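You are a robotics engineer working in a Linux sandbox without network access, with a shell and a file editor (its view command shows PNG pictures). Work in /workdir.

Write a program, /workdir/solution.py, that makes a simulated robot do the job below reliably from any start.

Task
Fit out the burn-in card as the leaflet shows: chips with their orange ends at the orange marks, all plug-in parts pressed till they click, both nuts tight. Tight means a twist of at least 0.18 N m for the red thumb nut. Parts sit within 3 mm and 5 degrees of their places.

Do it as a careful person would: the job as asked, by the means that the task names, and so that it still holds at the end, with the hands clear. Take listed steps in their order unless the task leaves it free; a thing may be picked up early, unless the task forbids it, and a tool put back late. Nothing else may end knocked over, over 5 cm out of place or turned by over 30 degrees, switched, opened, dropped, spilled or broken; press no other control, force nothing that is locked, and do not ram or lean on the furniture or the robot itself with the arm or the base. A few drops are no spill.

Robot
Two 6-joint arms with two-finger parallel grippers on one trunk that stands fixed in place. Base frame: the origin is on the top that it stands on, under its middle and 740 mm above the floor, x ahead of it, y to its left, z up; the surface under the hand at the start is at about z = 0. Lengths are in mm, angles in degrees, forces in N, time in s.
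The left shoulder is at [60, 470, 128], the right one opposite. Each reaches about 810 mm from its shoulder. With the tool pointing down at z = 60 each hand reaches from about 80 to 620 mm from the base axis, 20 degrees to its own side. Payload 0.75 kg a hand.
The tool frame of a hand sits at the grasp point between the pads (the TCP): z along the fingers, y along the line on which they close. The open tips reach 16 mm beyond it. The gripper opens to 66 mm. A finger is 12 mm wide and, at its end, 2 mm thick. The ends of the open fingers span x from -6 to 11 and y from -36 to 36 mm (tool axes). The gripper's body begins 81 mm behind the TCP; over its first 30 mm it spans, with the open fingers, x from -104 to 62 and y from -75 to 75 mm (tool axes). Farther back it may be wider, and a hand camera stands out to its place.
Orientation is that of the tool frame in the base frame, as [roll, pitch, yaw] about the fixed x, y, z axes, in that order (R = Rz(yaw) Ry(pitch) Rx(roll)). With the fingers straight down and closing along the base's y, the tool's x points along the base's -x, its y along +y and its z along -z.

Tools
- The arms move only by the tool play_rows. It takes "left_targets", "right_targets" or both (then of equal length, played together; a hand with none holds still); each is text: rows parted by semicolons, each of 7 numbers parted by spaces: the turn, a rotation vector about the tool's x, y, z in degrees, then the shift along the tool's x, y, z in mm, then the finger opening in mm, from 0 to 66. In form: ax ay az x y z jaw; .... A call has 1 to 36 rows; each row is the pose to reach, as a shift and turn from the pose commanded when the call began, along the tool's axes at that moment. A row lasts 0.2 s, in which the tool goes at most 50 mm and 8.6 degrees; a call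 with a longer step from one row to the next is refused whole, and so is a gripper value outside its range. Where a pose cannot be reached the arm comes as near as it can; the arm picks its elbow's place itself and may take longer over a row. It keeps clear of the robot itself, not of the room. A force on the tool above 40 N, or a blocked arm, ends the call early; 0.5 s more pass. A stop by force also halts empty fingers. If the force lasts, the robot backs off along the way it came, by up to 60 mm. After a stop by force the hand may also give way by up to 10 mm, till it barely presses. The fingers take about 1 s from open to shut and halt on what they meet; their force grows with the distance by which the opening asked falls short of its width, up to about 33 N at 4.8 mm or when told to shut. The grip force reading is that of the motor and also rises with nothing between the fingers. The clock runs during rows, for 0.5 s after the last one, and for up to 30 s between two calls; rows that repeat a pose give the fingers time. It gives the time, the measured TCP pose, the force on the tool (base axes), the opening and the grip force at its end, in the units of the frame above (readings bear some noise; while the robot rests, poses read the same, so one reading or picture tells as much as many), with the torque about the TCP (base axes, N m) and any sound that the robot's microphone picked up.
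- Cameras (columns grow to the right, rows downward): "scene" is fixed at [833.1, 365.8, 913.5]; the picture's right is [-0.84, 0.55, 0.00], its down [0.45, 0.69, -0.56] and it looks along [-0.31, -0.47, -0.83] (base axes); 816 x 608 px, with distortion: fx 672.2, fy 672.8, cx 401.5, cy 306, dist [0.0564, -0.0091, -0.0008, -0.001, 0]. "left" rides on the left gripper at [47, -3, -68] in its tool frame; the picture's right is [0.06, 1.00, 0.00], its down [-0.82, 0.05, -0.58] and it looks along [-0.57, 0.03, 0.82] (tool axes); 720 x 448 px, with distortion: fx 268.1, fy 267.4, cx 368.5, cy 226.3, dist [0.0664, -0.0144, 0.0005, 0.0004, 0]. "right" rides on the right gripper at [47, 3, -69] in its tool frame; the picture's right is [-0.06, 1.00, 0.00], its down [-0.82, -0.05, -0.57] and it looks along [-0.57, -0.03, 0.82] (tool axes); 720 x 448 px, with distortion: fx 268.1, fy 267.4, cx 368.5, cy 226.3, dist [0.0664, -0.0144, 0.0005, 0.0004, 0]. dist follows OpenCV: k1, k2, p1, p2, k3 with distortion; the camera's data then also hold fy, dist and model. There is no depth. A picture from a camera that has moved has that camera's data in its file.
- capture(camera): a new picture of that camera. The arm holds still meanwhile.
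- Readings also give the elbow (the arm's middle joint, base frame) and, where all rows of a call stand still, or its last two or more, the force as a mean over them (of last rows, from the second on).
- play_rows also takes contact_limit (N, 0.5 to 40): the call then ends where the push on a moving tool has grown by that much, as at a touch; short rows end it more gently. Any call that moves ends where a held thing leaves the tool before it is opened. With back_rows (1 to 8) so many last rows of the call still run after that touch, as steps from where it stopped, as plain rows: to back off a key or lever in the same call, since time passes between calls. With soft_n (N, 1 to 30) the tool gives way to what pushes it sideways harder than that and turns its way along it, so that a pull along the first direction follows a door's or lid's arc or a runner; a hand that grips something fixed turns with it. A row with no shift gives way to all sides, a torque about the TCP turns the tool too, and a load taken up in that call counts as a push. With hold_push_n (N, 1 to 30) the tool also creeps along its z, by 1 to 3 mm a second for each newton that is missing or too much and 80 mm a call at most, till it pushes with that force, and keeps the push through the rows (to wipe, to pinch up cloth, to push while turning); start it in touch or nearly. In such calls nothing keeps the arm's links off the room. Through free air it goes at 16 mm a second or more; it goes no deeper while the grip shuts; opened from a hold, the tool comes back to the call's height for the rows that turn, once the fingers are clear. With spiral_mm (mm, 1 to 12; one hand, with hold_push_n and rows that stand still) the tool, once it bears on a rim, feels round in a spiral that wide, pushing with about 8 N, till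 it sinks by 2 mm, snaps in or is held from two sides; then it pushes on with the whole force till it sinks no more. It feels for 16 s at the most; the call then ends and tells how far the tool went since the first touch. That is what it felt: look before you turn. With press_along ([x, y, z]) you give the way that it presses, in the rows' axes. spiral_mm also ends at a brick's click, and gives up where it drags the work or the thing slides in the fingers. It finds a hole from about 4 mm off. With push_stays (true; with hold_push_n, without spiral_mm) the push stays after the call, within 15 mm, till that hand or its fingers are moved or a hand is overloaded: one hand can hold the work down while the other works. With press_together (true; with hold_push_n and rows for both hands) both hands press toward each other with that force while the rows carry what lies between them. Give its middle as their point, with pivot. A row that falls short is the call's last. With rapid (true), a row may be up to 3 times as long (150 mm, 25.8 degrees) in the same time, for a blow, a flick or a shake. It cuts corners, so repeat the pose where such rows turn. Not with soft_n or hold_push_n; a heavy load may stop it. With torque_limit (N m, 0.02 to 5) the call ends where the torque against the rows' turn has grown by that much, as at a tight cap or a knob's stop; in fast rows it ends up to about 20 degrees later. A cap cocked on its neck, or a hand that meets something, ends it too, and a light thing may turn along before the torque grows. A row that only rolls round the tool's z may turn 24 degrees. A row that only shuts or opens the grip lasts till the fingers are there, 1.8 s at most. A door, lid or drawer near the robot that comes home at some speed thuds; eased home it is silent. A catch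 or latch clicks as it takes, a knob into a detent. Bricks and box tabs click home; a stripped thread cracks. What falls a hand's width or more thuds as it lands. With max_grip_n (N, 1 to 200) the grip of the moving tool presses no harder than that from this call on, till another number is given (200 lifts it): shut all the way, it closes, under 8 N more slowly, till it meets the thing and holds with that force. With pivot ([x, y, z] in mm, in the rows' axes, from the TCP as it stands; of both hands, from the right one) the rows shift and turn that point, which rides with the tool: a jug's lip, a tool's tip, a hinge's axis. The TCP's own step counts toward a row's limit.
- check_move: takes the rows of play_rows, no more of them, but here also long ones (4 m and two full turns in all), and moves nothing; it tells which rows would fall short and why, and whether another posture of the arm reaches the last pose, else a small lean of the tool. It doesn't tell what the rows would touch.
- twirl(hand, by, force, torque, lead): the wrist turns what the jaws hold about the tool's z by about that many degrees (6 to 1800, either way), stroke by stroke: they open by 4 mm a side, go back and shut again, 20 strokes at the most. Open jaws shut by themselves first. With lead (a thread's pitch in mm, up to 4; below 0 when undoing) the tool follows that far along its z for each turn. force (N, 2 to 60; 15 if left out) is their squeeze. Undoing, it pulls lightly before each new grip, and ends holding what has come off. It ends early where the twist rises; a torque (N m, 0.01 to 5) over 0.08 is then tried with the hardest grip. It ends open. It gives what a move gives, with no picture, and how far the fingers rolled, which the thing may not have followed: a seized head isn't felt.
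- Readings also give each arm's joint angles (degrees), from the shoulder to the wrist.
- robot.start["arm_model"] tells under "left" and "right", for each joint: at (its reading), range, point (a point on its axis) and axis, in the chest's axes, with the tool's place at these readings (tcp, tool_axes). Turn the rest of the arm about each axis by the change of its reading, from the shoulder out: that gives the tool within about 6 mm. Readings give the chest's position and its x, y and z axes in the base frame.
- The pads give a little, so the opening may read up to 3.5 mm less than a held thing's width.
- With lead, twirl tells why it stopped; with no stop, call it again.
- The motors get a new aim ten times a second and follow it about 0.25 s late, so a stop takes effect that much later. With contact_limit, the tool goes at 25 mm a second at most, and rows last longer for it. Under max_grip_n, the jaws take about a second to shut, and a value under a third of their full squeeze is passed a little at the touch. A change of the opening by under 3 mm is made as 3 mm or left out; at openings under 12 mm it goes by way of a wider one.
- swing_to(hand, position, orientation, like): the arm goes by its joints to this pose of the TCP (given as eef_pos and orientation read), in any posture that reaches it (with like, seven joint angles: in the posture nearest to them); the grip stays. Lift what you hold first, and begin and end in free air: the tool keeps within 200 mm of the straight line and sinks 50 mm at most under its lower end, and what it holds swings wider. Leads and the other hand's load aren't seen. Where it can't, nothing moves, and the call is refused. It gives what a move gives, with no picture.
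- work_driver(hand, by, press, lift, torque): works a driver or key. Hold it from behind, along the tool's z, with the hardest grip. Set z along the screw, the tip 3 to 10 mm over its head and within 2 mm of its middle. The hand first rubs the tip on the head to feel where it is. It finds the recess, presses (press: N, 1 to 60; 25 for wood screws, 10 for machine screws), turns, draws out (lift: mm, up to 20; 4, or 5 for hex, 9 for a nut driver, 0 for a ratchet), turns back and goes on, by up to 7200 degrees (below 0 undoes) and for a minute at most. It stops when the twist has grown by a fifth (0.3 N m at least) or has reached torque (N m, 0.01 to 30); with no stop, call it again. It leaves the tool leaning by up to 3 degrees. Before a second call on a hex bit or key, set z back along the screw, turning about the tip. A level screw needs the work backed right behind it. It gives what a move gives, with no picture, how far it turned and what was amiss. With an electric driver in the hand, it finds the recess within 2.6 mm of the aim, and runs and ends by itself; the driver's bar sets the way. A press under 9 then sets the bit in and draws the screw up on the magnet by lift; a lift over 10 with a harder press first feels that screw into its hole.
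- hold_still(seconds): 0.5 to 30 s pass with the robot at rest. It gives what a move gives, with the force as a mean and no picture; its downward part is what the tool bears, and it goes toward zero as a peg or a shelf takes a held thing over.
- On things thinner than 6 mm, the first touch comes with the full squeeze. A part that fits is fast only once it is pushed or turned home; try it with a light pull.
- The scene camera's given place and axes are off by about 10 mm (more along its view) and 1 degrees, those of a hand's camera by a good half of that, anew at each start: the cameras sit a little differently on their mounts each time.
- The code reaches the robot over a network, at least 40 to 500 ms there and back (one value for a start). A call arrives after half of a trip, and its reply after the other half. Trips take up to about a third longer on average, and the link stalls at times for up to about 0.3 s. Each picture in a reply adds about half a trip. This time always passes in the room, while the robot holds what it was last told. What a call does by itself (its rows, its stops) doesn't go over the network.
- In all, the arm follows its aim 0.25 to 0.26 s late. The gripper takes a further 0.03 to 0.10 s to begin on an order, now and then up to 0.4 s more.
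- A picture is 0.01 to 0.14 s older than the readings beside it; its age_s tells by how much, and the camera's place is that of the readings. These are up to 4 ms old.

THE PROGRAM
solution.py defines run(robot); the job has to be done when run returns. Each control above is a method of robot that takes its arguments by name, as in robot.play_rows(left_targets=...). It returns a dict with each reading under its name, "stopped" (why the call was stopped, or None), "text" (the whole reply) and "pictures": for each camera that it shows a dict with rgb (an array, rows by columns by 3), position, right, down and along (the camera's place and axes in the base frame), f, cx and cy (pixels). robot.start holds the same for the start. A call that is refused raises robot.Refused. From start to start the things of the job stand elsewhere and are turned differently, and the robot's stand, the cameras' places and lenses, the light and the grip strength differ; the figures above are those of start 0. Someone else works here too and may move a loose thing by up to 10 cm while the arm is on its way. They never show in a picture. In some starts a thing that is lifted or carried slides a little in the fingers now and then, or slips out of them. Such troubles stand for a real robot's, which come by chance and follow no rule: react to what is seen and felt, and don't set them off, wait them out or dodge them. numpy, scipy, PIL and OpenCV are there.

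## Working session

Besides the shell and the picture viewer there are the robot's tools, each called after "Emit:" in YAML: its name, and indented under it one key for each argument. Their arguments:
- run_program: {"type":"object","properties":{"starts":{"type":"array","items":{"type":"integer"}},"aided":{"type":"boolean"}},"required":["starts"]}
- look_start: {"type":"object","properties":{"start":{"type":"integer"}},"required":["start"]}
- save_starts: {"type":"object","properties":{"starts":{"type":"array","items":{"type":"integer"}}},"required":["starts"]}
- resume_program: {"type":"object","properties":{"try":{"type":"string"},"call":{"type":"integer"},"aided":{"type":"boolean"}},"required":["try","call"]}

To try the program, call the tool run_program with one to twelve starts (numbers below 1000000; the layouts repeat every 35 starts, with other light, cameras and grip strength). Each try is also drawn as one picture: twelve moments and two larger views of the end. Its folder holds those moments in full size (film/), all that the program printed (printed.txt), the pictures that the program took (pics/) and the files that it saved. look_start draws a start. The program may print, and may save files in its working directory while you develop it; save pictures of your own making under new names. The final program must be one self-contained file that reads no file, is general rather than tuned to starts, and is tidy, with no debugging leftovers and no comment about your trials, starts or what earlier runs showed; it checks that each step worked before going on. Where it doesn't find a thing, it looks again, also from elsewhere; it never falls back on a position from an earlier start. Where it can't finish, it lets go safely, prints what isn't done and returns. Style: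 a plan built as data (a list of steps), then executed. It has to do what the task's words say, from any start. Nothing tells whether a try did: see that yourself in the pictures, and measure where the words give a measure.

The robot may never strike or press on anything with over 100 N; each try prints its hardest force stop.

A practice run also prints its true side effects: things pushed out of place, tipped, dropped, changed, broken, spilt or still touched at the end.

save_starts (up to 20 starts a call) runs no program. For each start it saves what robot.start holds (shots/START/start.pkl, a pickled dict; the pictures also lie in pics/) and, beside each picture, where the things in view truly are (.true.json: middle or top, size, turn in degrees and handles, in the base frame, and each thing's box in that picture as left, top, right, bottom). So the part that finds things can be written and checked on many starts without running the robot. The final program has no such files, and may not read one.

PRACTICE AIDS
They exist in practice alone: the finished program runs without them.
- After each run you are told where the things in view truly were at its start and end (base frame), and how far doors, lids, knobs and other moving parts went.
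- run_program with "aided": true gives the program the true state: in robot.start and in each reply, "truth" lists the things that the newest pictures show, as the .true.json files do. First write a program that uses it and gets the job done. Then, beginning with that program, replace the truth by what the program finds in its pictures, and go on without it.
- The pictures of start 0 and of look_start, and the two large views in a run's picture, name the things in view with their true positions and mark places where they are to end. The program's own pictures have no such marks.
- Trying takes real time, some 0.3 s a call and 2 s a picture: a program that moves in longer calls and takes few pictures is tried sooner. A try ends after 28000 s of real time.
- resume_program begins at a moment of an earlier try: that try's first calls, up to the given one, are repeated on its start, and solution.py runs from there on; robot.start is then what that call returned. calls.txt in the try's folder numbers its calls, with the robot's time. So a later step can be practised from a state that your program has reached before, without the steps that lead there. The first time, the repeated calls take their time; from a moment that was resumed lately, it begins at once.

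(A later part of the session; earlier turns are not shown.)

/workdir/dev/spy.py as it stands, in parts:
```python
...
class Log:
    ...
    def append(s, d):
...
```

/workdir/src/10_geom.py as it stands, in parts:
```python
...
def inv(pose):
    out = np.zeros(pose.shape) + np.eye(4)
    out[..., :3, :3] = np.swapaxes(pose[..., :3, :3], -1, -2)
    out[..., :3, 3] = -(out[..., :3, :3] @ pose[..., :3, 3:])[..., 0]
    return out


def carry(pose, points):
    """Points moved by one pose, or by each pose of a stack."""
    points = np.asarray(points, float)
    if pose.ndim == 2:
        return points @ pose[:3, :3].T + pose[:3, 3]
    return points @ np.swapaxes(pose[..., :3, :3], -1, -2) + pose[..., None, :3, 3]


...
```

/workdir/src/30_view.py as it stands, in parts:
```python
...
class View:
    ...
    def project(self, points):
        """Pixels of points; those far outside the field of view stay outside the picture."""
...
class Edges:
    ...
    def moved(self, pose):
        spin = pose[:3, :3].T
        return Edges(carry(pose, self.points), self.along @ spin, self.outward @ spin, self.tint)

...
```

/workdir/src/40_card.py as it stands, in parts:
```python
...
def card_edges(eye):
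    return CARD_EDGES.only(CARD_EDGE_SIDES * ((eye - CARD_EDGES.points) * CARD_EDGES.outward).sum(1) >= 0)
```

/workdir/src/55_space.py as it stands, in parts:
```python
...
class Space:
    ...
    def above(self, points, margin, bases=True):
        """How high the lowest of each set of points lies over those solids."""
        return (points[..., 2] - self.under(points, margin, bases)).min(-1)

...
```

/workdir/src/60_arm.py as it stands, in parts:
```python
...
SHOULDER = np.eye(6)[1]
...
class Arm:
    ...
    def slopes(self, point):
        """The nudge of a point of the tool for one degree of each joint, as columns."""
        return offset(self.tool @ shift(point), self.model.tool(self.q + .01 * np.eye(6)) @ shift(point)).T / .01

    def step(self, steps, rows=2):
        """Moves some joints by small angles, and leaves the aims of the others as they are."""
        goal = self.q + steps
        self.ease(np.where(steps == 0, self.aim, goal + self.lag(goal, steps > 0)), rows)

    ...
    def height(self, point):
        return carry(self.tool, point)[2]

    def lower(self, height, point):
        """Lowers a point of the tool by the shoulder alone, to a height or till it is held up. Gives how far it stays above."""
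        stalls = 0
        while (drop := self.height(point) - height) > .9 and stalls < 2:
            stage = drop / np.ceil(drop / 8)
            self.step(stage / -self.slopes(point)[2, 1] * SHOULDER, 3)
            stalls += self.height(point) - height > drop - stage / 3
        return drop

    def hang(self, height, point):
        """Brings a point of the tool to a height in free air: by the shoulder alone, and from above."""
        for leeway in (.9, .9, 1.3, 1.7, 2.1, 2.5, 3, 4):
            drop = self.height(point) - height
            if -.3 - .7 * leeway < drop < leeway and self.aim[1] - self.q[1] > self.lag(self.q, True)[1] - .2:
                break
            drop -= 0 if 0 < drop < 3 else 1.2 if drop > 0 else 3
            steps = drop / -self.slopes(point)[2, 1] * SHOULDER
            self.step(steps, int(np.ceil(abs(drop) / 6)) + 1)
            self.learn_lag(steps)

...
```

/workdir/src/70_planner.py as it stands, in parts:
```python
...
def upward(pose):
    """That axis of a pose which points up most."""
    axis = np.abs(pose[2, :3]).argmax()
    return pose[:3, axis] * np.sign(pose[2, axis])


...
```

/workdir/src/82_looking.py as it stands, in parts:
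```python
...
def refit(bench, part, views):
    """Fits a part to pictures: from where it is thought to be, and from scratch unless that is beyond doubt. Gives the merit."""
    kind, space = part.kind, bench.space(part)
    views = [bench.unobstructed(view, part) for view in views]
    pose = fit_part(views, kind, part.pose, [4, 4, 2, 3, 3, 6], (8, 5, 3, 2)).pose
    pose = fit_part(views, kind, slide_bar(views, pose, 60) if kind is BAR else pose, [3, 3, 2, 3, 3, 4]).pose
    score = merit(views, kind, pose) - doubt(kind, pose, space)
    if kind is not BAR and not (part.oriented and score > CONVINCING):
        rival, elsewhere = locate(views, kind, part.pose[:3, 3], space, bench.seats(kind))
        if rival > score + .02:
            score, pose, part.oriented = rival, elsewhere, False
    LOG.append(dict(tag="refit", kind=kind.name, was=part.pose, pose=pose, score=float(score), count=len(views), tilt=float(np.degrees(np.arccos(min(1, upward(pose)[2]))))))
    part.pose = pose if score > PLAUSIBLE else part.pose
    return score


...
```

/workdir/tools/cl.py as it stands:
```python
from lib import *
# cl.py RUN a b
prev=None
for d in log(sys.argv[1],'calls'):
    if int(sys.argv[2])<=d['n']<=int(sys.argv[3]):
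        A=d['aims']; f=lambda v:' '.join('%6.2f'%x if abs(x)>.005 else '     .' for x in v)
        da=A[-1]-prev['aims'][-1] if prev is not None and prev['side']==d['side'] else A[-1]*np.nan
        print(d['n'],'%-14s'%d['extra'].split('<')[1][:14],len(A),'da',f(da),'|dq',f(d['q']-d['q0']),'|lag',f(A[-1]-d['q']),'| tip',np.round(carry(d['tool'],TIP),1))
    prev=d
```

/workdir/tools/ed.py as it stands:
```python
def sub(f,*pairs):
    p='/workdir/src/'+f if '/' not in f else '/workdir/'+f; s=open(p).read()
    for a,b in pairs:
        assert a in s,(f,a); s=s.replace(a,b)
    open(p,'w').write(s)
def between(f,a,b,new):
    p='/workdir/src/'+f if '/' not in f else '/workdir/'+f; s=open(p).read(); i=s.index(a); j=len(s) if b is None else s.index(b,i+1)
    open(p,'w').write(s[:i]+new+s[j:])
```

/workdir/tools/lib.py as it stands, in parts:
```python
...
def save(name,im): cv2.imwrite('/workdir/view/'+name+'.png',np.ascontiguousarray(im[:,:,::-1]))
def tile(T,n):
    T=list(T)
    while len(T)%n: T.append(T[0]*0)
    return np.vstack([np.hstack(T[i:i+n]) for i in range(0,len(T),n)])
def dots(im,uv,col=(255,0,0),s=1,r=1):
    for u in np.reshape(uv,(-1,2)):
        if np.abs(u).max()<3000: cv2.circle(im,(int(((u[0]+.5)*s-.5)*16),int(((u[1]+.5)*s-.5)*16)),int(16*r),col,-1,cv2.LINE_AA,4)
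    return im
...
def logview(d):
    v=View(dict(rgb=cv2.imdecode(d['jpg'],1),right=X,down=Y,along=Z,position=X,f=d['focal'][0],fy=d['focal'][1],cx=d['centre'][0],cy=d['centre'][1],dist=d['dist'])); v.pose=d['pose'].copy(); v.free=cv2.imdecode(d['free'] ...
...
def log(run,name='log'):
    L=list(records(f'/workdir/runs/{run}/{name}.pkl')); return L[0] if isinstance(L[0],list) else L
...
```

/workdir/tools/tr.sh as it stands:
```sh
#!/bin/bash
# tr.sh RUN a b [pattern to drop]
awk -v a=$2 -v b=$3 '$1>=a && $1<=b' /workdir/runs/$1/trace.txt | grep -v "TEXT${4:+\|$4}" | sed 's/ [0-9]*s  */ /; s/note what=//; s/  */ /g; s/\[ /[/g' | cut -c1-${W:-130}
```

```bash
cd /workdir/tools && python cl.py 024_start6 1888 1901; python cl.py 024_start13 138 148;  python cl.py 024_start14 380 391; python cl.py 024_start15 1374 1384
```

```text
1888 drop_follow    22 da      .      .      .      .      .      . |dq  79.82  65.59 -41.09  26.05 -30.58 -74.06 |lag  -0.28  -0.51  -0.54   0.38  -0.04  -0.03 | tip [336.4  70.   54.4]
1890 drop_follow    3 da  -0.20  -2.07   4.03   1.48  -5.48  -2.73 |dq  -0.28  -0.31   3.70   1.70  -5.51  -2.77 |lag  -0.19  -2.28  -0.21   0.16  -0.02   0.01 | tip [341.4  73.6  41.4]
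1891 step           3 da      .   2.89      .      .      .      . |dq   0.01   0.74   0.36  -0.04  -0.24  -0.03 |lag  -0.20  -0.13  -0.57   0.20   0.22   0.04 | tip [340.5  71.9  31.6]
1892 step           2 da      .  -2.53      .      .      .      . |dq  -0.01  -0.40   0.08   0.11   0.03  -0.26 |lag  -0.20  -2.26  -0.65   0.09   0.20   0.29 | tip [340.4  72.2  35.4]
1893 step           2 da      .   2.40      .      .      .      . |dq  -0.01   0.52   0.06   0.14   0.08   0.11 |lag  -0.19  -0.38  -0.71  -0.06   0.11   0.18 | tip [339.3  71.4  29.9]
1894 step           2 da      .  -2.43      .      .      .      . |dq  -0.03  -0.52  -0.14  -0.37   0.13   0.24 |lag  -0.16  -2.29  -0.57   0.31  -0.01  -0.06 | tip [340.8  71.4  35.5]
1895 step           2 da      .   2.21      .      .      .      . |dq   0.01   0.48  -0.03   0.10   0.12  -0.05 |lag  -0.17  -0.56  -0.54   0.21  -0.13  -0.01 | tip [339.9  70.8  30.8]
1896 step           2 da      .      .      .   0.14   0.43      . |dq   0.02   0.05  -0.03      .  -0.08   0.09 |lag  -0.18  -0.61  -0.50   0.35   0.38  -0.10 | tip [340.   71.1  30.5]
1897 step           2 da      .      .      .      .   0.23      . |dq  -0.01   0.01   0.02   0.02   0.48  -0.03 |lag  -0.18  -0.62  -0.53   0.33   0.12  -0.06 | tip [338.5  69.8  30. ]
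1898 step           3 da      .   0.52      .      .      .      . |dq      .   0.04   0.27   0.09  -0.18      . |lag  -0.18  -0.14  -0.80   0.23   0.30  -0.06 | tip [338.   69.4  28.2]
1899 step           3 da      .   0.31      .      .      .      . |dq  -0.03   0.21   0.10   0.18  -0.23  -0.31 |lag  -0.15  -0.04  -0.90   0.05   0.53   0.24 | tip [338.1  69.6  25.9]
1900 step           3 da      .  -0.02      .      .      .      . |dq   0.02   0.10      .  -0.07  -0.08  -0.01 |lag  -0.17  -0.16  -0.90   0.12   0.60   0.25 | tip [338.2  69.5  24.7]
1901 drop_follow    7 da  -0.02  -4.41  -4.19  -1.70   4.88   3.18 |dq  -0.05  -2.56  -3.62  -1.72   5.01   3.04 |lag  -0.14  -2.01  -1.47   0.14   0.48   0.40 | tip [339.8  68.8  67.4]
138 drop_follow    3 da   0.19  -0.78   5.84  -0.93  -7.25   0.08 |dq  -0.02  -0.84   5.97  -0.66  -7.31   0.22 |lag  -0.06  -2.07  -0.36  -0.10  -0.03   0.04 | tip [ 584.6 -275.    36.3]
139 drop_follow    2 da  -0.02   2.20  -0.72   0.33   0.19  -0.21 |dq   0.03   0.73  -0.60  -0.02   0.18   0.04 |lag  -0.11  -0.60  -0.49   0.25  -0.02  -0.21 | tip [ 585.5 -274.5   32.4]
140 step           2 da      .   0.41      .      .      .      . |dq  -0.01   0.56  -0.24   0.08   0.24  -0.01 |lag  -0.11  -0.75  -0.25   0.17  -0.25  -0.20 | tip [ 584.7 -274.5   28.2]
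141 step           2 da      .      .      .      .   0.44      . |dq      .   0.01  -0.02   0.01   0.02      . |lag  -0.10  -0.76  -0.23   0.16   0.17  -0.20 | tip [ 584.7 -274.5   28.2]
142 step           2 da      .      .      .      .   0.10      . |dq      .  -0.01   0.07      .  -0.06   0.01 |lag  -0.11  -0.76  -0.30   0.16   0.33  -0.21 | tip [ 584.6 -274.5   27.9]
143 step           2 da      .      .      .      .   0.05      . |dq  -0.03  -0.03   0.19   0.02   0.07  -0.02 |lag  -0.08  -0.72  -0.50   0.15   0.32  -0.18 | tip [ 583.6 -275.1   27.2]
144 step           3 da      .   0.58      .      .      .      . |dq      .   0.22  -0.01   0.03   0.24      . |lag  -0.08  -0.36  -0.49   0.11   0.08  -0.19 | tip [ 582.4 -275.5   25.2]
145 step           3 da      .   0.11      .      .      .      . |dq      .   0.40  -0.12      .   0.25   0.01 |lag  -0.08  -0.66  -0.38   0.12  -0.17  -0.20 | tip [ 581.4 -275.9   21.9]
146 step           3 da      .   0.49      .      .      .      . |dq      .   0.12   0.02   0.04  -0.22      . |lag  -0.08  -0.28  -0.39   0.08   0.04  -0.19 | tip [ 581.8 -275.6   20.7]
147 step           3 da      .  -0.01      .      .      .      . |dq  -0.01      .   0.08      .  -0.07      . |lag  -0.08  -0.29  -0.48   0.08   0.12  -0.19 | tip [ 581.7 -275.7   20.3]
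148 drop_follow    7 da      .  -3.59  -4.94   0.01   6.77  -0.06 |dq  -0.01  -1.66  -4.54   0.07   6.62  -0.12 |lag  -0.06  -2.23  -0.87   0.02   0.26  -0.13 | tip [ 580.3 -276.2   59.6]
381 drop_follow    12 da -16.12  13.26 -29.97  38.46  25.59 -90.83 |dq -16.20  13.03 -28.81  38.06  25.29 -90.80 |lag  -0.08  -0.38  -0.86   0.21   0.10  -0.15 | tip [ 621.3 -472.6   62.1]
383 drop_follow    6 da  10.25 -13.00  23.49 -25.43 -21.98 -13.03 |dq  10.22 -11.32  22.57 -25.17 -21.35 -12.82 |lag  -0.06  -2.06   0.06  -0.05  -0.53  -0.37 | tip [ 618.9 -464.5   57. ]
385 drop_follow    3 da  -0.47   2.19   3.28   0.56  -5.74   1.05 |dq  -0.26   0.21   3.84   0.37  -6.25   0.98 |lag  -0.27  -0.07  -0.51   0.14  -0.02  -0.29 | tip [ 622.1 -463.2   36.3]
386 drop_follow    2 da  -0.03   0.41  -1.37  -0.38   0.67  -0.44 |dq  -0.03   0.51  -0.64  -0.10   0.59  -0.12 |lag  -0.27  -0.17  -1.24  -0.14   0.06  -0.61 | tip [ 622.5 -464.    34.8]
387 step           2 da      .   0.61      .      .      .      . |dq  -0.12   0.94  -0.21  -0.13   0.04  -0.44 |lag  -0.15  -0.50  -1.03  -0.01   0.03  -0.18 | tip [ 621.9 -465.5   27. ]
388 step           2 da      .      .      .   0.57      .      . |dq   0.02  -0.03  -0.11   0.35      .  -0.07 |lag  -0.17  -0.48  -0.92   0.21   0.03  -0.10 | tip [ 622.4 -464.2   27.6]
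389 step           3 da      .   0.61      .      .      .      . |dq  -0.04   0.10   0.02   0.26  -0.41  -0.03 |lag  -0.13   0.03  -0.94  -0.06   0.44  -0.08 | tip [ 623.5 -463.4   26.6]
390 step           3 da      .   0.04      .      .      .      . |dq      .   0.03   0.05  -0.01  -0.08   0.02 |lag  -0.13   0.05  -0.98  -0.05   0.52  -0.10 | tip [ 623.5 -463.4   26.1]
391 drop_follow    7 da   0.03  -4.45  -4.23   0.88   5.92  -1.90 |dq  -0.05  -2.26  -4.46   1.06   6.24  -2.17 |lag  -0.05  -2.14  -0.76  -0.23   0.21   0.17 | tip [ 625.4 -462.5   69. ]
1374 step           2 da      .   2.49      .      .      .      . |dq  -0.07   0.64   0.45   0.07  -0.54   0.01 |lag  -0.11  -0.39  -0.43  -0.03   0.13  -0.06 | tip [509.9 113.   24.3]
1375 step           2 da      .  -2.32      .      .      .      . |dq  -0.06  -0.55   0.12  -0.01  -0.07  -0.04 |lag  -0.04  -2.16  -0.56  -0.02   0.20  -0.02 | tip [510.1 112.2  29.2]
1376 step           2 da      .   2.07      .      .      .      . |dq      .   0.46  -0.06   0.02   0.09  -0.02 |lag  -0.04  -0.55  -0.49  -0.04   0.11   0.01 | tip [509.4 112.6  24.9]
1377 step           2 da      .      .      .   0.29      .      . |dq  -0.01      .   0.04      .  -0.03      . |lag  -0.04  -0.55  -0.53   0.26   0.14      . | tip [509.3 112.6  24.7]
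1378 step           2 da      .      .      .   0.16      .      . |dq  -0.03   0.01   0.02   0.37  -0.02  -0.06 |lag  -0.01  -0.56  -0.55   0.04   0.16   0.07 | tip [509.8 113.5  24.2]
1379 step           3 da      .   0.66      .      .      .      . |dq   0.02   0.44   0.01  -0.08  -0.01   0.04 |lag  -0.03  -0.34  -0.56   0.12   0.17   0.03 | tip [509.1 113.9  19.8]
1380 step           3 da      .   0.22      .      .      .      . |dq  -0.01   0.12   0.28   0.04  -0.14  -0.06 |lag  -0.02  -0.24  -0.85   0.07   0.31   0.08 | tip [508.1 114.5  17.1]
1381 step           3 da      .   0.26      .      .      .      . |dq   0.01   0.20   0.01   0.01  -0.07   0.04 |lag  -0.03  -0.19  -0.86   0.06   0.38   0.05 | tip [508.  114.7  15. ]
1382 step           3 da      .  -0.01      .      .      .      . |dq      .   0.02   0.02      .  -0.04   0.01 |lag  -0.03  -0.21  -0.88   0.06   0.42   0.04 | tip [508.  114.7  14.7]
1383 step           3 da      .  -0.01      .      .      .      . |dq   0.01   0.04  -0.01      .  -0.02   0.01 |lag  -0.03  -0.26  -0.86   0.07   0.44   0.03 | tip [508.1 114.7  14.4]
1384 drop_follow    7 da  -0.04  -4.13  -4.25   0.52   5.72  -1.55 |dq  -0.06  -2.05  -4.46   0.47   6.04  -1.38 |lag  -0.01  -2.34  -0.65   0.11   0.12  -0.15 | tip [509.5 113.4  56.8]
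```

```bash
cd /workdir/tools && python - <<'E'
from ed import *
between('60_arm.py','    def lower(self, height, point):','    def hang(self, height, point):','''    def lower(self, height, point):
        """Lowers a point of the tool by the shoulder alone, to a height or till it is held up. Gives how far it stays above."""
        owed = 0.  # after a stall it pushes on harder, since mere friction may have held it
        while (drop := self.height(point) - height) > .9 and owed < min(8, drop ** 2):
            stage = drop / np.ceil(drop / 8)
            lead = min(stage + owed, 9)
            self.step(lead / -self.slopes(point)[2, 1] * SHOULDER, 3)
            sunk = drop + height - self.height(point)
            owed = lead - sunk if sunk < stage / 3 else 0.
        return drop

''')
sub('82_looking.py',('tilt=float(np.degrees(np.arccos(min(1, upward(pose)[2]))))))','tilt=0. if pose is None else float(np.degrees(np.arccos(min(1, upward(pose)[2]))))))'))
E
grep -n -A14 "def lower" ../src/60_arm.py; cat ed.py; ./tr.sh 024_start2 1600 1625; echo; ./tr.sh 024_start8 1843 1862; echo; ./tr.sh 024_start13 2165 2180; echo; ./tr.sh 024_start14 1045 1060; echo; ./tr.sh 024_start18 880 892; grep -n "refit" ../dev/spy.py
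```

```text
175:    def lower(self, height, point):
176-        """Lowers a point of the tool by the shoulder alone, to a height or till it is held up. Gives how far it stays above."""
177-        owed = 0.  # after a stall it pushes on harder, since mere friction may have held it
178-        while (drop := self.height(point) - height) > .9 and owed < min(8, drop ** 2):
179-            stage = drop / np.ceil(drop / 8)
180-            lead = min(stage + owed, 9)
181-            self.step(lead / -self.slopes(point)[2, 1] * SHOULDER, 3)
182-            sunk = drop + height - self.height(point)
183-            owed = lead - sunk if sunk < stage / 3 else 0.
184-        return drop
185-
186-    def hang(self, height, point):
187-        """Brings a point of the tool to a height in free air: by the shoulder alone, and from above."""
188-        for leeway in (.9, .9, 1.3, 1.7, 2.1, 2.5, 3, 4):
189-            drop = self.height(point) - height
def sub(f,*pairs):
    p='/workdir/src/'+f if '/' not in f else '/workdir/'+f; s=open(p).read()
    for a,b in pairs:
        assert a in s,(f,a); s=s.replace(a,b)
    open(p,'w').write(s)
def between(f,a,b,new):
    p='/workdir/src/'+f if '/' not in f else '/workdir/'+f; s=open(p).read(); i=s.index(a); j=len(s) if b is None else s.index(b,i+1)
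    open(p,'w').write(s[:i]+new+s[j:])
1603 pick error=[0.5 -0.3 -0.6 0.1 -0.5 0.2] depth=9.8
1607 hold [-0.3 0.1 0.7 -0.2 1.5 0.1] [-0.1 0. 0.2 -0.1 5.2 0. ] [(23, 26), (25, 26)]
1607 card [-0.5 -0.1 -0.1 -0.2 -0.1 0.1] 26 30
1612 hold [0.7 -0.1 -0. 0.1 -0.3 -0.2] [0.7 -0.1 0.2 0.1 -2.1 -0.1] [(14, 26), (14, 26)]
1612 card [-0.2 0. 0.2 -0. -0. -0.1] 5 5
1612 MISHAP the card is not where it was
1612 == recover
1618 hold [0.8 0. -0.8 0.1 -0.4 -0.1] [2. 0. 0.9 0.2 4. -0.3] [(13, 26), (23, 26)]
1620 hold [-0.1 -0. 0.3 -0.1 -0.7 0. ] [-0.4 0.2 2.4 0.3 9.9 -0.4] [(21, 26), (22, 26)]
1625 down error=[-0.4 -0.1 0.3 -0.2 0.2 0.5] left=0.4

1845 pick error=[-0.8 0.4 -0.5 0.4 0.2 -0.1] depth=9.8
1849 hold [1.3 -0.1 -1.3 -0.3 -0.7 0.1] [1.3 -0. -1.2 -0.1 -2.9 -0. ] [(18, 26), (18, 26)]
1849 card [0.1 -0. 0.7 -0.2 -0. 0.1] 30 34
1855 hold [1.1 -0. -1.9 0. -0.2 -0. ] [2.4 -0.2 -2.4 0.2 2.9 -0.3] [(6, 26), (10, 26)]
1855 card [-0.2 0.2 -0.2 -0. -0. -0.1] 4 4
1855 MISHAP the card is not where it was
1855 == recover
1861 hold [1. 0.1 -0.4 0.2 0.8 -0.2] [1.1 0.1 -0.6 0.1 2.3 -0.2] [(19, 26), (20, 26)]

2168 hold [0.1 -0. -1.2 -0.1 -0.4 0. ] [0.1 0. -1.1 -0. -1.1 -0.1] [(22, 26), (28, 32)]
2168 card [-0.2 -1. 0.5 -0.2 -0.1 0.4] 38 47
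2175 hold [0.9 0. 0. -0.1 0.2 0.1] [5.4 0.5 -3.2 0.1 -14.2 -0.1] [(18, 26), (18, 38)]
2175 card [-1.2 0.5 0.4 0.1 -0.1 0.2] 5 8
2175 MISHAP the card is not where it was
2175 == recover

1049 laid left=22.7 error=[-2.4 -2.3 12.7 4.1 -1.5 -0.8]
1055 hold [-0.2 -0.2 -0.1 -0.1 0.1 -0.1] [0.2 0.4 7.4 0.1 6.8 0.1] [(5, 16), (10, 16)]
1055 card [-2.9 -20.4 0.3 -0.1 -0. -0.5] 19 147
1055 MISHAP the card is not where it was
1055 == recover

884 laid left=24.3 error=[-1.2 -2.9 17.4 2.9 -2. -0.3]
889 hold [0.4 -0. 0.3 -0. -0.1 -0. ] [-11.2 -0. -8.3 0.1 0.9 -0.2] [(3, 21), (4, 14)]
889 card [-0.5 0. 0.1 -0.2 0.2 -0.1] 23 93
889 MISHAP the card is not where it was
889 == recover
16:        elif t == "refit": trace("  refit", d["kind"][:6], "n%d m%.2f tilt%.0f" % (d["count"], d["score"], d["tilt"]), d["pose"][:3, 3], "moved %.0f" % apart(d["was"], d["pose"])[0])
```

```bash
cd /workdir/tools && cat vw.py lib.py; cat ../src/40_card.py; sed -n 1,216p ../src/30_view.py
```

```text
from lib import *
# vw.py RUN n1,n2,... [cols] [x0 y0 x1 y1 scale]
L={d['n']:d for d in log(sys.argv[1]) if d.get('tag') in('view','scene')}
ns=[int(n) for n in sys.argv[2].split(',')]; cols=int(sys.argv[3]) if len(sys.argv)>3 else 2
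T=[]
for n in ns:
    k=min(L,key=lambda k:abs(k-n)); im=logview(L[k]).rgb
    if len(sys.argv)>4:
        x0,y0,x1,y1=map(int,sys.argv[4:8]); im=cv2.resize(im[y0:y1,x0:x1],None,fx=float(sys.argv[8]),fy=float(sys.argv[8]),interpolation=cv2.INTER_CUBIC)
    else: im=cv2.resize(im,(720,448))
    im=im.copy(); cv2.putText(im,str(k),(5,20),0,.6,(255,255,0),2); T.append(im)
save('a',tile(T,cols))
import glob,pickle,json,sys,os,time
LOG=[]
for _f in sorted(glob.glob('/workdir/src/[0-9]*.py')): exec(compile(open(_f).read(),_f,'exec'))
np.set_printoptions(precision=2,suppress=True,linewidth=200)
def shot(i): return pickle.load(open(f'/workdir/shots/{i}/start.pkl','rb'))
def truth(i):
    seen={}
    for c in ['scene','left','right']:
        for th in json.load(open(f'/workdir/shots/{i}/pics/000_{c}.true.json'))['things']: seen[(th['name'],tuple(th['centre']))]=th
    return list(seen.values())
def save(name,im): cv2.imwrite('/workdir/view/'+name+'.png',np.ascontiguousarray(im[:,:,::-1]))
def tile(T,n):
    T=list(T)
    while len(T)%n: T.append(T[0]*0)
    return np.vstack([np.hstack(T[i:i+n]) for i in range(0,len(T),n)])
def dots(im,uv,col=(255,0,0),s=1,r=1):
    for u in np.reshape(uv,(-1,2)):
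        if np.abs(u).max()<3000: cv2.circle(im,(int(((u[0]+.5)*s-.5)*16),int(((u[1]+.5)*s-.5)*16)),int(16*r),col,-1,cv2.LINE_AA,4)
    return im
def reading(r,side):
    T=shift(r[side+'_eef_pos']); T[:3,:3]=Rotation.from_euler('xyz',r[side+'_orientation'],degrees=True).as_matrix(); return T
SH={'left':np.array([60,470,128.]),'right':np.array([60,-470,128.])}
def logview(d):
    v=View(dict(rgb=cv2.imdecode(d['jpg'],1),right=X,down=Y,along=Z,position=X,f=d['focal'][0],fy=d['focal'][1],cx=d['centre'][0],cy=d['centre'][1],dist=d['dist'])); v.pose=d['pose'].copy(); v.free=cv2.imdecode(d['free'],0); return v
def records(path):
    with open(path,'rb') as f:
        while True:
            try: yield pickle.load(f)
            except EOFError: return
def log(run,name='log'):
    L=list(records(f'/workdir/runs/{run}/{name}.pkl')); return L[0] if isinstance(L[0],list) else L
KN={k.name:k for k in KINDS}
def bench_at(room,d,card=None):
    b=Bench.__new__(Bench); b.card,b.leaflet,b.trays,b.table=(room['card'] if card is None else card),room['leaflet'],room['trays'],room['table']; b.fixtures=[]; b.lost=[]; b.done={s for n,p,s in d["parts"]}
    class A:
        part=None
        def __init__(s,y): s.model=s; s.y=y
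        def base(s): return shift(60,s.y,128)
    b.arms={'left':A(470),'right':A(-470)}; b.parts=[Part(KN[n],p.copy(),False,s) for n,p,s in d['parts']]; return b
def draw(v,kind,poses,h=60,s=2.,centre=None,text=None):
    c=v.project(poses[0][:3,3] if centre is None else centre); o=np.clip(c.astype(int)-h,0,np.array(v.rgb.shape[1::-1])-2*h)
    im=cv2.resize(v.rgb[o[1]:o[1]+2*h,o[0]:o[0]+2*h],None,fx=s,fy=s,interpolation=cv2.INTER_CUBIC)
    for P,col in zip(poses,((255,255,0),(255,0,255),(0,255,0))):
        if P is not None: dots(im,v.project(kind.edges(carry(inv(P),v.eye)).moved(P).points)-o,col,s)
    if text: cv2.putText(im,text,(3,14),0,.45,(255,255,0),1)
    return im

# ---------------------------------------------------------------- the card

BOARD_Z = 23.6
BOARD_SIZE = (185., 264.5)
CARD_SIZE = (190., 270., BOARD_Z)
STUD_TOP = 92.
STUDS = {"S1": (-55., -118.), "S2": (-55., 118.)}
CHANNELS = (-75., -25., 25., 75.)
MARK = (-30.3, 5.5, 30.5)  # the orange mark of each channel: x, length, width
# Sockets by name: middle (x, y), outer size (x, y) and height, in the card's frame.
SOCKETS = {
    **{f"U{k + 1}": (-55., y, 42., 34., 5.7) for k, y in enumerate(CHANNELS)},
    **{f"R{k + 1}": (8., y, 36., 26., 8.6) for k, y in enumerate(CHANNELS)},
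    "F1": (64., -100., 21., 32., 8.6), "F2": (64., -58., 21., 32., 8.6),
    "J1": (64., -8., 32., 21., 8.6), "J2": (64., 34., 32., 21., 8.6),
    "K1": (64., 94., 30., 38., 8.6),
}
WHITE, BLACK, ORANGE, GREEN = (.5, 0, .5), (0, -1, 0), (1, -.5, -.5), (-1, 1, 0)


def rectangle(x, y, z, length, width, counts, tint):
    """The four sides of a level rectangle, each as (outward, middle, edges)."""
    for outward, count in zip((X, -X, Y, -Y), counts):
        middle = np.array([x, y, z]) + outward * (length / 2, width / 2, 0)
        half = np.cross(Z, outward) * (length / 2, width / 2, 0)
        yield outward, middle, Edges.line(middle - half, middle + half, outward, count, tint)


def card_outline():
    """All edges of the card, and for each point on which side of its wall the eye has to be (0: any)."""
    pieces = []
    for name, (x, y, length, width, height) in SOCKETS.items():
        black = name.startswith("U")
        top = rectangle(x, y, BOARD_Z + height, length, width, [4] * 4, BLACK if black else WHITE)
        pieces += [(e, -1 if black else 0) for _, _, e in top]
        if black:
            pieces += [(e, 1) for _, _, e in rectangle(x, y, BOARD_Z, length, width, [4] * 4, BLACK)]
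            pieces += [(e, 0) for _, _, e in rectangle(MARK[0], y, BOARD_Z, *MARK[1:], [3, 0, 1, 1], ORANGE)]
    pieces += [(e, 0) for _, _, e in rectangle(0, 0, BOARD_Z, *BOARD_SIZE, [24, 24, 18, 18], GREEN)]
    return Edges.join([e for e, _ in pieces]), np.concatenate([np.full(len(e.points), s) for e, s in pieces])


CARD_EDGES, CARD_EDGE_SIDES = card_outline()


def card_edges(eye):
    return CARD_EDGES.only(CARD_EDGE_SIDES * ((eye - CARD_EDGES.points) * CARD_EDGES.outward).sum(1) >= 0)


# ---------------------------------------------------------------- pictures and edges


def ramp(value, low, high):
    return np.clip((value - low) / (high - low), 0, 1)


def colour_maps(rgb):
    """How much each pixel looks like each colour, from 0 to 100. The beige table sets the white balance."""
    logs = np.log(rgb + 8)
    u, v = logs[..., 0] - logs[..., 1], logs[..., 2] - logs[..., 1]
    table = (np.abs(u - .02) < .08) & (np.abs(v + .13) < .08) & (rgb[..., 1] > 130)
    if table.sum() > 5000:
        u, v = u - np.median(u[table]) + .02, v - np.median(v[table]) - .13
    hue, strength, light = np.degrees(np.arctan2(v, u)), np.hypot(u, v), rgb.max(2)
    bluish = (v + .13 - u + .02) / .63  # 0 on the table, 1 on a tray
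    plain = ramp(np.abs(u + v + .08), .2, .12) * ramp(bluish, .1, .2) * ramp(bluish, .8, .62)
    dark = cv2.morphologyEx(ramp(light, 90, 55) * ramp(strength, .65, .45), cv2.MORPH_CLOSE, np.ones((5, 5)))
    tan = ramp(v, -.17, -.21) * ramp(u, -.04, .01) * ramp(np.abs(hue + 62), 30, 22)
    shaded = ramp(light, 135, 105) * ramp(bluish, .35, .22) * ramp(u, -.25, -.15)
    maps = {"red": ramp(strength, .2, .45) * ramp(np.abs(hue), 36, 24),
            "orange": ramp(strength, .35, .6) * ramp(np.abs(hue + 54), 22, 15),
            "yellow": ramp(strength, .3, .55) * ramp(np.abs(hue + 87), 19, 12),
            "blue": ramp(v, .32, .48) * ramp(v + .5 * u, .14, .24) * ramp(u, 0, -.15),
            "drab": np.maximum(dark, plain),
            "table": ramp(np.hypot(u - .02, v + .13), .11, .07) * ramp(light, 90, 120),
            "dark": ramp(light, 130, 90),
            "tan": tan,
            "chip": cv2.morphologyEx(np.maximum(tan, shaded), cv2.MORPH_CLOSE, np.ones((5, 5)))}
    return {name: (100 * value).astype(np.uint8) for name, value in maps.items()}


class View:
    """A picture with its lens and the best known pose of its camera."""

    def __init__(self, picture):
        self.rgb = np.ascontiguousarray(picture["rgb"][..., :3])
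        self.smooth = cv2.GaussianBlur(self.rgb.astype(np.float32), (0, 0), .7)
        self.free = np.ones(self.rgb.shape[:2], np.uint8)
        self.pose = frame(picture["right"], picture["down"], picture["along"], picture["position"])
        self.focal = np.array([picture["f"], picture.get("fy", picture["f"])], float)
        self.centre = np.array([picture["cx"], picture["cy"]], float)
        self.dist = np.array(picture.get("dist", np.zeros(5)), float)
        self.q = self.opening = None  # of the arm that carries the camera
        self.colours = {}

    @property
    def eye(self):
        return self.pose[:3, 3]

    def project(self, points):
        """Pixels of points; those far outside the field of view stay outside the picture."""
        local = carry(inv(self.pose), points)
        plane = local[..., :2] / np.maximum(local[..., 2:], 1e-3)
        x, y = plane[..., 0], plane[..., 1]
        k1, k2, p1, p2, k3 = self.dist
        r2 = np.minimum(x * x + y * y, 3.)
        x, y = np.clip(x, -1.7, 1.7), np.clip(y, -1.7, 1.7)
        skew = np.stack([2 * p1 * x * y + p2 * (r2 + 2 * x * x), p1 * (r2 + 2 * y * y) + 2 * p2 * x * y], -1)
        bent = plane * (1 + r2 * (k1 + r2 * (k2 + r2 * k3)))[..., None] + skew
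        return np.clip(bent * self.focal + self.centre, -2e4, 2e4)

    def rays(self, pixels):
        plane = (np.asarray(pixels, float) - self.centre) / self.focal
        plane = cv2.undistortPoints(plane.reshape(-1, 1, 2), np.eye(3), self.dist).reshape(plane.shape)
        return np.concatenate([plane, np.ones(plane.shape[:-1] + (1,))], -1) @ self.pose[:3, :3].T

    def at_height(self, pixels, z):
        rays = self.rays(pixels)
        return self.eye + rays * ((z - self.eye[2]) / np.minimum(rays[..., 2:], -1e-3))

    def sample(self, pixels, image=None, nearest=False):
        image = self.smooth if image is None else image
        grid = np.asarray(pixels, np.float32)
        flat = grid.reshape(-1, grid.shape[-2] if grid.ndim > 1 else 1, 2)
        out = cv2.remap(image, flat, None, cv2.INTER_NEAREST if nearest else cv2.INTER_LINEAR)
        return out.reshape(grid.shape[:-1] + image.shape[2:])

    def shows(self, points):
        return self.sample(self.project(points), self.free, nearest=True) > 0

    def unmasked(self, pose):
        view = copy.copy(self)
        view.pose, view.free = pose, np.ones_like(self.free)
        return view

    def without(self, solids, margin=0):
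        """The same picture with the pixels of these solids left out, and so many more around them."""
        view = copy.copy(self)
        view.free = self.free.copy()
        for solid in solids:
            if carry(inv(self.pose), solid)[:, 2].min() > 5:
                cv2.fillConvexPoly(view.free, self.outline(solid), 0, shift=4)
                cv2.polylines(view.free, [self.outline(solid)], True, 0, 2 * margin + 1, shift=4)
        return view

    def likeness(self, colour):
        if not self.colours:
            self.colours.update(colour_maps(self.smooth))
        return self.colours[colour]

    def tinted(self, colour):
        """The same picture in grey, bright where it has that colour."""
        view = copy.copy(self)
        view.smooth = cv2.cvtColor(self.likeness(colour), cv2.COLOR_GRAY2RGB).astype(np.float32)
        return view

    def outline(self, points):
        """Convex outline of points, in sixteenths of a pixel."""
        return cv2.convexHull(np.round(self.project(points) * 16).astype(np.int32))


@dataclass
class Edges:
    """Points on a model's edges. Where `tint` is set, that mix of colours falls towards `outward`."""
    points: np.ndarray
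    along: np.ndarray
    outward: np.ndarray
    tint: np.ndarray

    @staticmethod
    def line(start, end, outward, count, tint=(0, 0, 0), trim=.85):
        start, end = np.asarray(start, float), np.asarray(end, float)
        steps = .5 + trim * ((np.arange(count) + .5) / count - .5)
        rows = [np.tile(np.asarray(v, float), (count, 1)) for v in (unit(end - start), outward, tint)]
        return Edges(start + steps[:, None] * (end - start), *rows)

    @staticmethod
    def join(pieces):
        return Edges(*(np.concatenate(c) for c in zip(*((e.points, e.along, e.outward, e.tint) for e in pieces))))

    def moved(self, pose):
        spin = pose[:3, :3].T
        return Edges(carry(pose, self.points), self.along @ spin, self.outward @ spin, self.tint)

    def only(self, keep):
        return Edges(self.points[keep], self.along[keep], self.outward[keep], self.tint[keep])


def seek_edges(view, edges, radius):
    """Searches across each edge point. Gives image normals, offsets in pixels, strengths and visibility."""
    pixels = view.project(edges.points)
    along = unit(view.project(edges.points + .3 * edges.along) - pixels)
    normal = along[:, ::-1] * (-1, 1)
    normal *= np.where(((view.project(edges.points + .3 * edges.outward) - pixels) * normal).sum(1) < 0, -1, 1)[:, None]
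    steps = np.arange(-radius - 1, radius + 1.01, .5)
    across = pixels[:, None] + normal[:, None] * steps[:, None]
    profile = sum(view.sample(across + k * along[:, None]) for k in (-1.5, 0, 1.5)) / 3
    free = view.sample(across, view.free, nearest=True) > 0
    fall = profile[:, :-2] - profile[:, 2:]
    response = np.where(edges.tint.any(1)[:, None], (fall * edges.tint[:, None]).sum(2), np.linalg.norm(fall, axis=2))
    before, peak, after = response[:, :-2], response[:, 1:-1], response[:, 2:]
    steps = steps[2:-2]
    score = np.where((peak >= before) & (peak >= after) & free[:, :-4] & free[:, 4:], peak, 0)
    best = np.arange(len(pixels)), (score * np.exp(-.5 * (steps / radius) ** 2)).argmax(1)
    curve = np.minimum(before[best] - 2 * peak[best] + after[best], -1e-6)
    found = steps[best[1]] + np.clip(.25 * (before[best] - after[best]) / curve, -.5, .5)
    middle = len(steps) // 2 + 2
    return normal, found, score[best], free[:, middle - 2:middle + 3].all(1)


def edge_support(view, edges, moves):
    """How clearly a picture shows each edge point after each move: up to 1, and about 0 in clutter or out of sight."""
    pixels = view.project(carry(moves, edges.points))
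    along = 1.6 * unit(view.project(carry(moves, edges.points + .3 * edges.along)) - pixels)
    across, lengthwise = (np.linalg.norm(view.sample(pixels + step) - view.sample(pixels - step), axis=-1)
                          for step in (along[..., ::-1] * (-1, 1), along))
    return (across - lengthwise) / (across + lengthwise + 12) * view.sample(pixels, view.free, nearest=True)


@dataclass
class Fit:
    pose: np.ndarray
    information: np.ndarray
    hits: int
    seen: int

    @property
    def share(self):
        return self.hits / max(self.seen, 1)


def fit_edges(views, model, pose, spread, radii, least=3., prior=None):
    """Fits the pose of a model, given as model(eye) -> Edges in its own frame, to pictures.

    `spread` tells how far each of the six nudges from `prior` (the start, if left out) is likely to go.
    """
    prior = pose if prior is None else prior
    stiffness = np.diag(1 / np.asarray(spread, float) ** 2) if np.ndim(spread) == 1 else np.linalg.inv(spread)
    information, hits, seen = np.zeros((6, 6)), 0, 0
    for radius in radii:
        rows, gaps, seen = [np.zeros((0, 6))], [np.zeros(0)], 0
        for view in views:
            edges = model(carry(inv(pose), view.eye)).moved(pose)
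            edges = edges.only(view.shows(edges.points)) if len(edges.points) else edges
            if not len(edges.points):
                continue
            normal, found, strength, visible = seek_edges(view, edges, radius)
            good = visible & (strength > least)
            points = edges.points[good]
            slope = view.project(points[:, None] + .05 * np.eye(3)) - view.project(points)[:, None]
            slope = (slope * normal[good][:, None]).sum(2) / .05
            rows.append(np.hstack([slope, np.radians(np.cross(points - pose[:3, 3], slope))]))
            gaps.append(found[good])
            seen += visible.sum()
        rows, gaps = np.vstack(rows), np.concatenate(gaps)
        strayed, step, noise = offset(prior, pose), np.zeros(6), max(.5, radius / 4)
        for _ in range(5):
            weights = 1 / (noise ** 2 + (gaps - rows @ step) ** 2)
            information = rows.T @ (rows * weights[:, None])
            step = np.linalg.solve(information + stiffness, rows.T @ (weights * gaps) - stiffness @ strayed)
        pose = nudge(pose, step)
        hits = int((np.abs(gaps - rows @ step) < .8).sum())
    return Fit(pose, information, hits, int(seen))
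```

```bash
cd /workdir/tools && cat > fv.py <<'E'
from lib import *
# fv.py RUN:n ... : views with the card's edges drawn and the finger mask darkened
T=[]
for a in sys.argv[1:]:
    run,n=a.split(':'); L=log(run); V={d['n']:d for d in L if d.get('tag')=='view'}
    k=min(V,key=lambda k:abs(k-int(n))); v=logview(V[k]); im=v.rgb.copy(); im[v.free==0]//=2
    C=[d for d in L if d.get('tag')=='cardfit' and d['n']<=k][-1]['pose']
    dots(im,v.project(card_edges(carry(inv(C),v.eye)).moved(C).points),(255,0,255),1,1.5)
    cv2.putText(im,a,(5,20),0,.6,(255,255,0),2); T.append(im)
save('a',tile(T,2))
E
python fv.py 024_start2:1612 024_start8:1855 024_start13:2175 024_start2:1607
```

```text
(no output)
```

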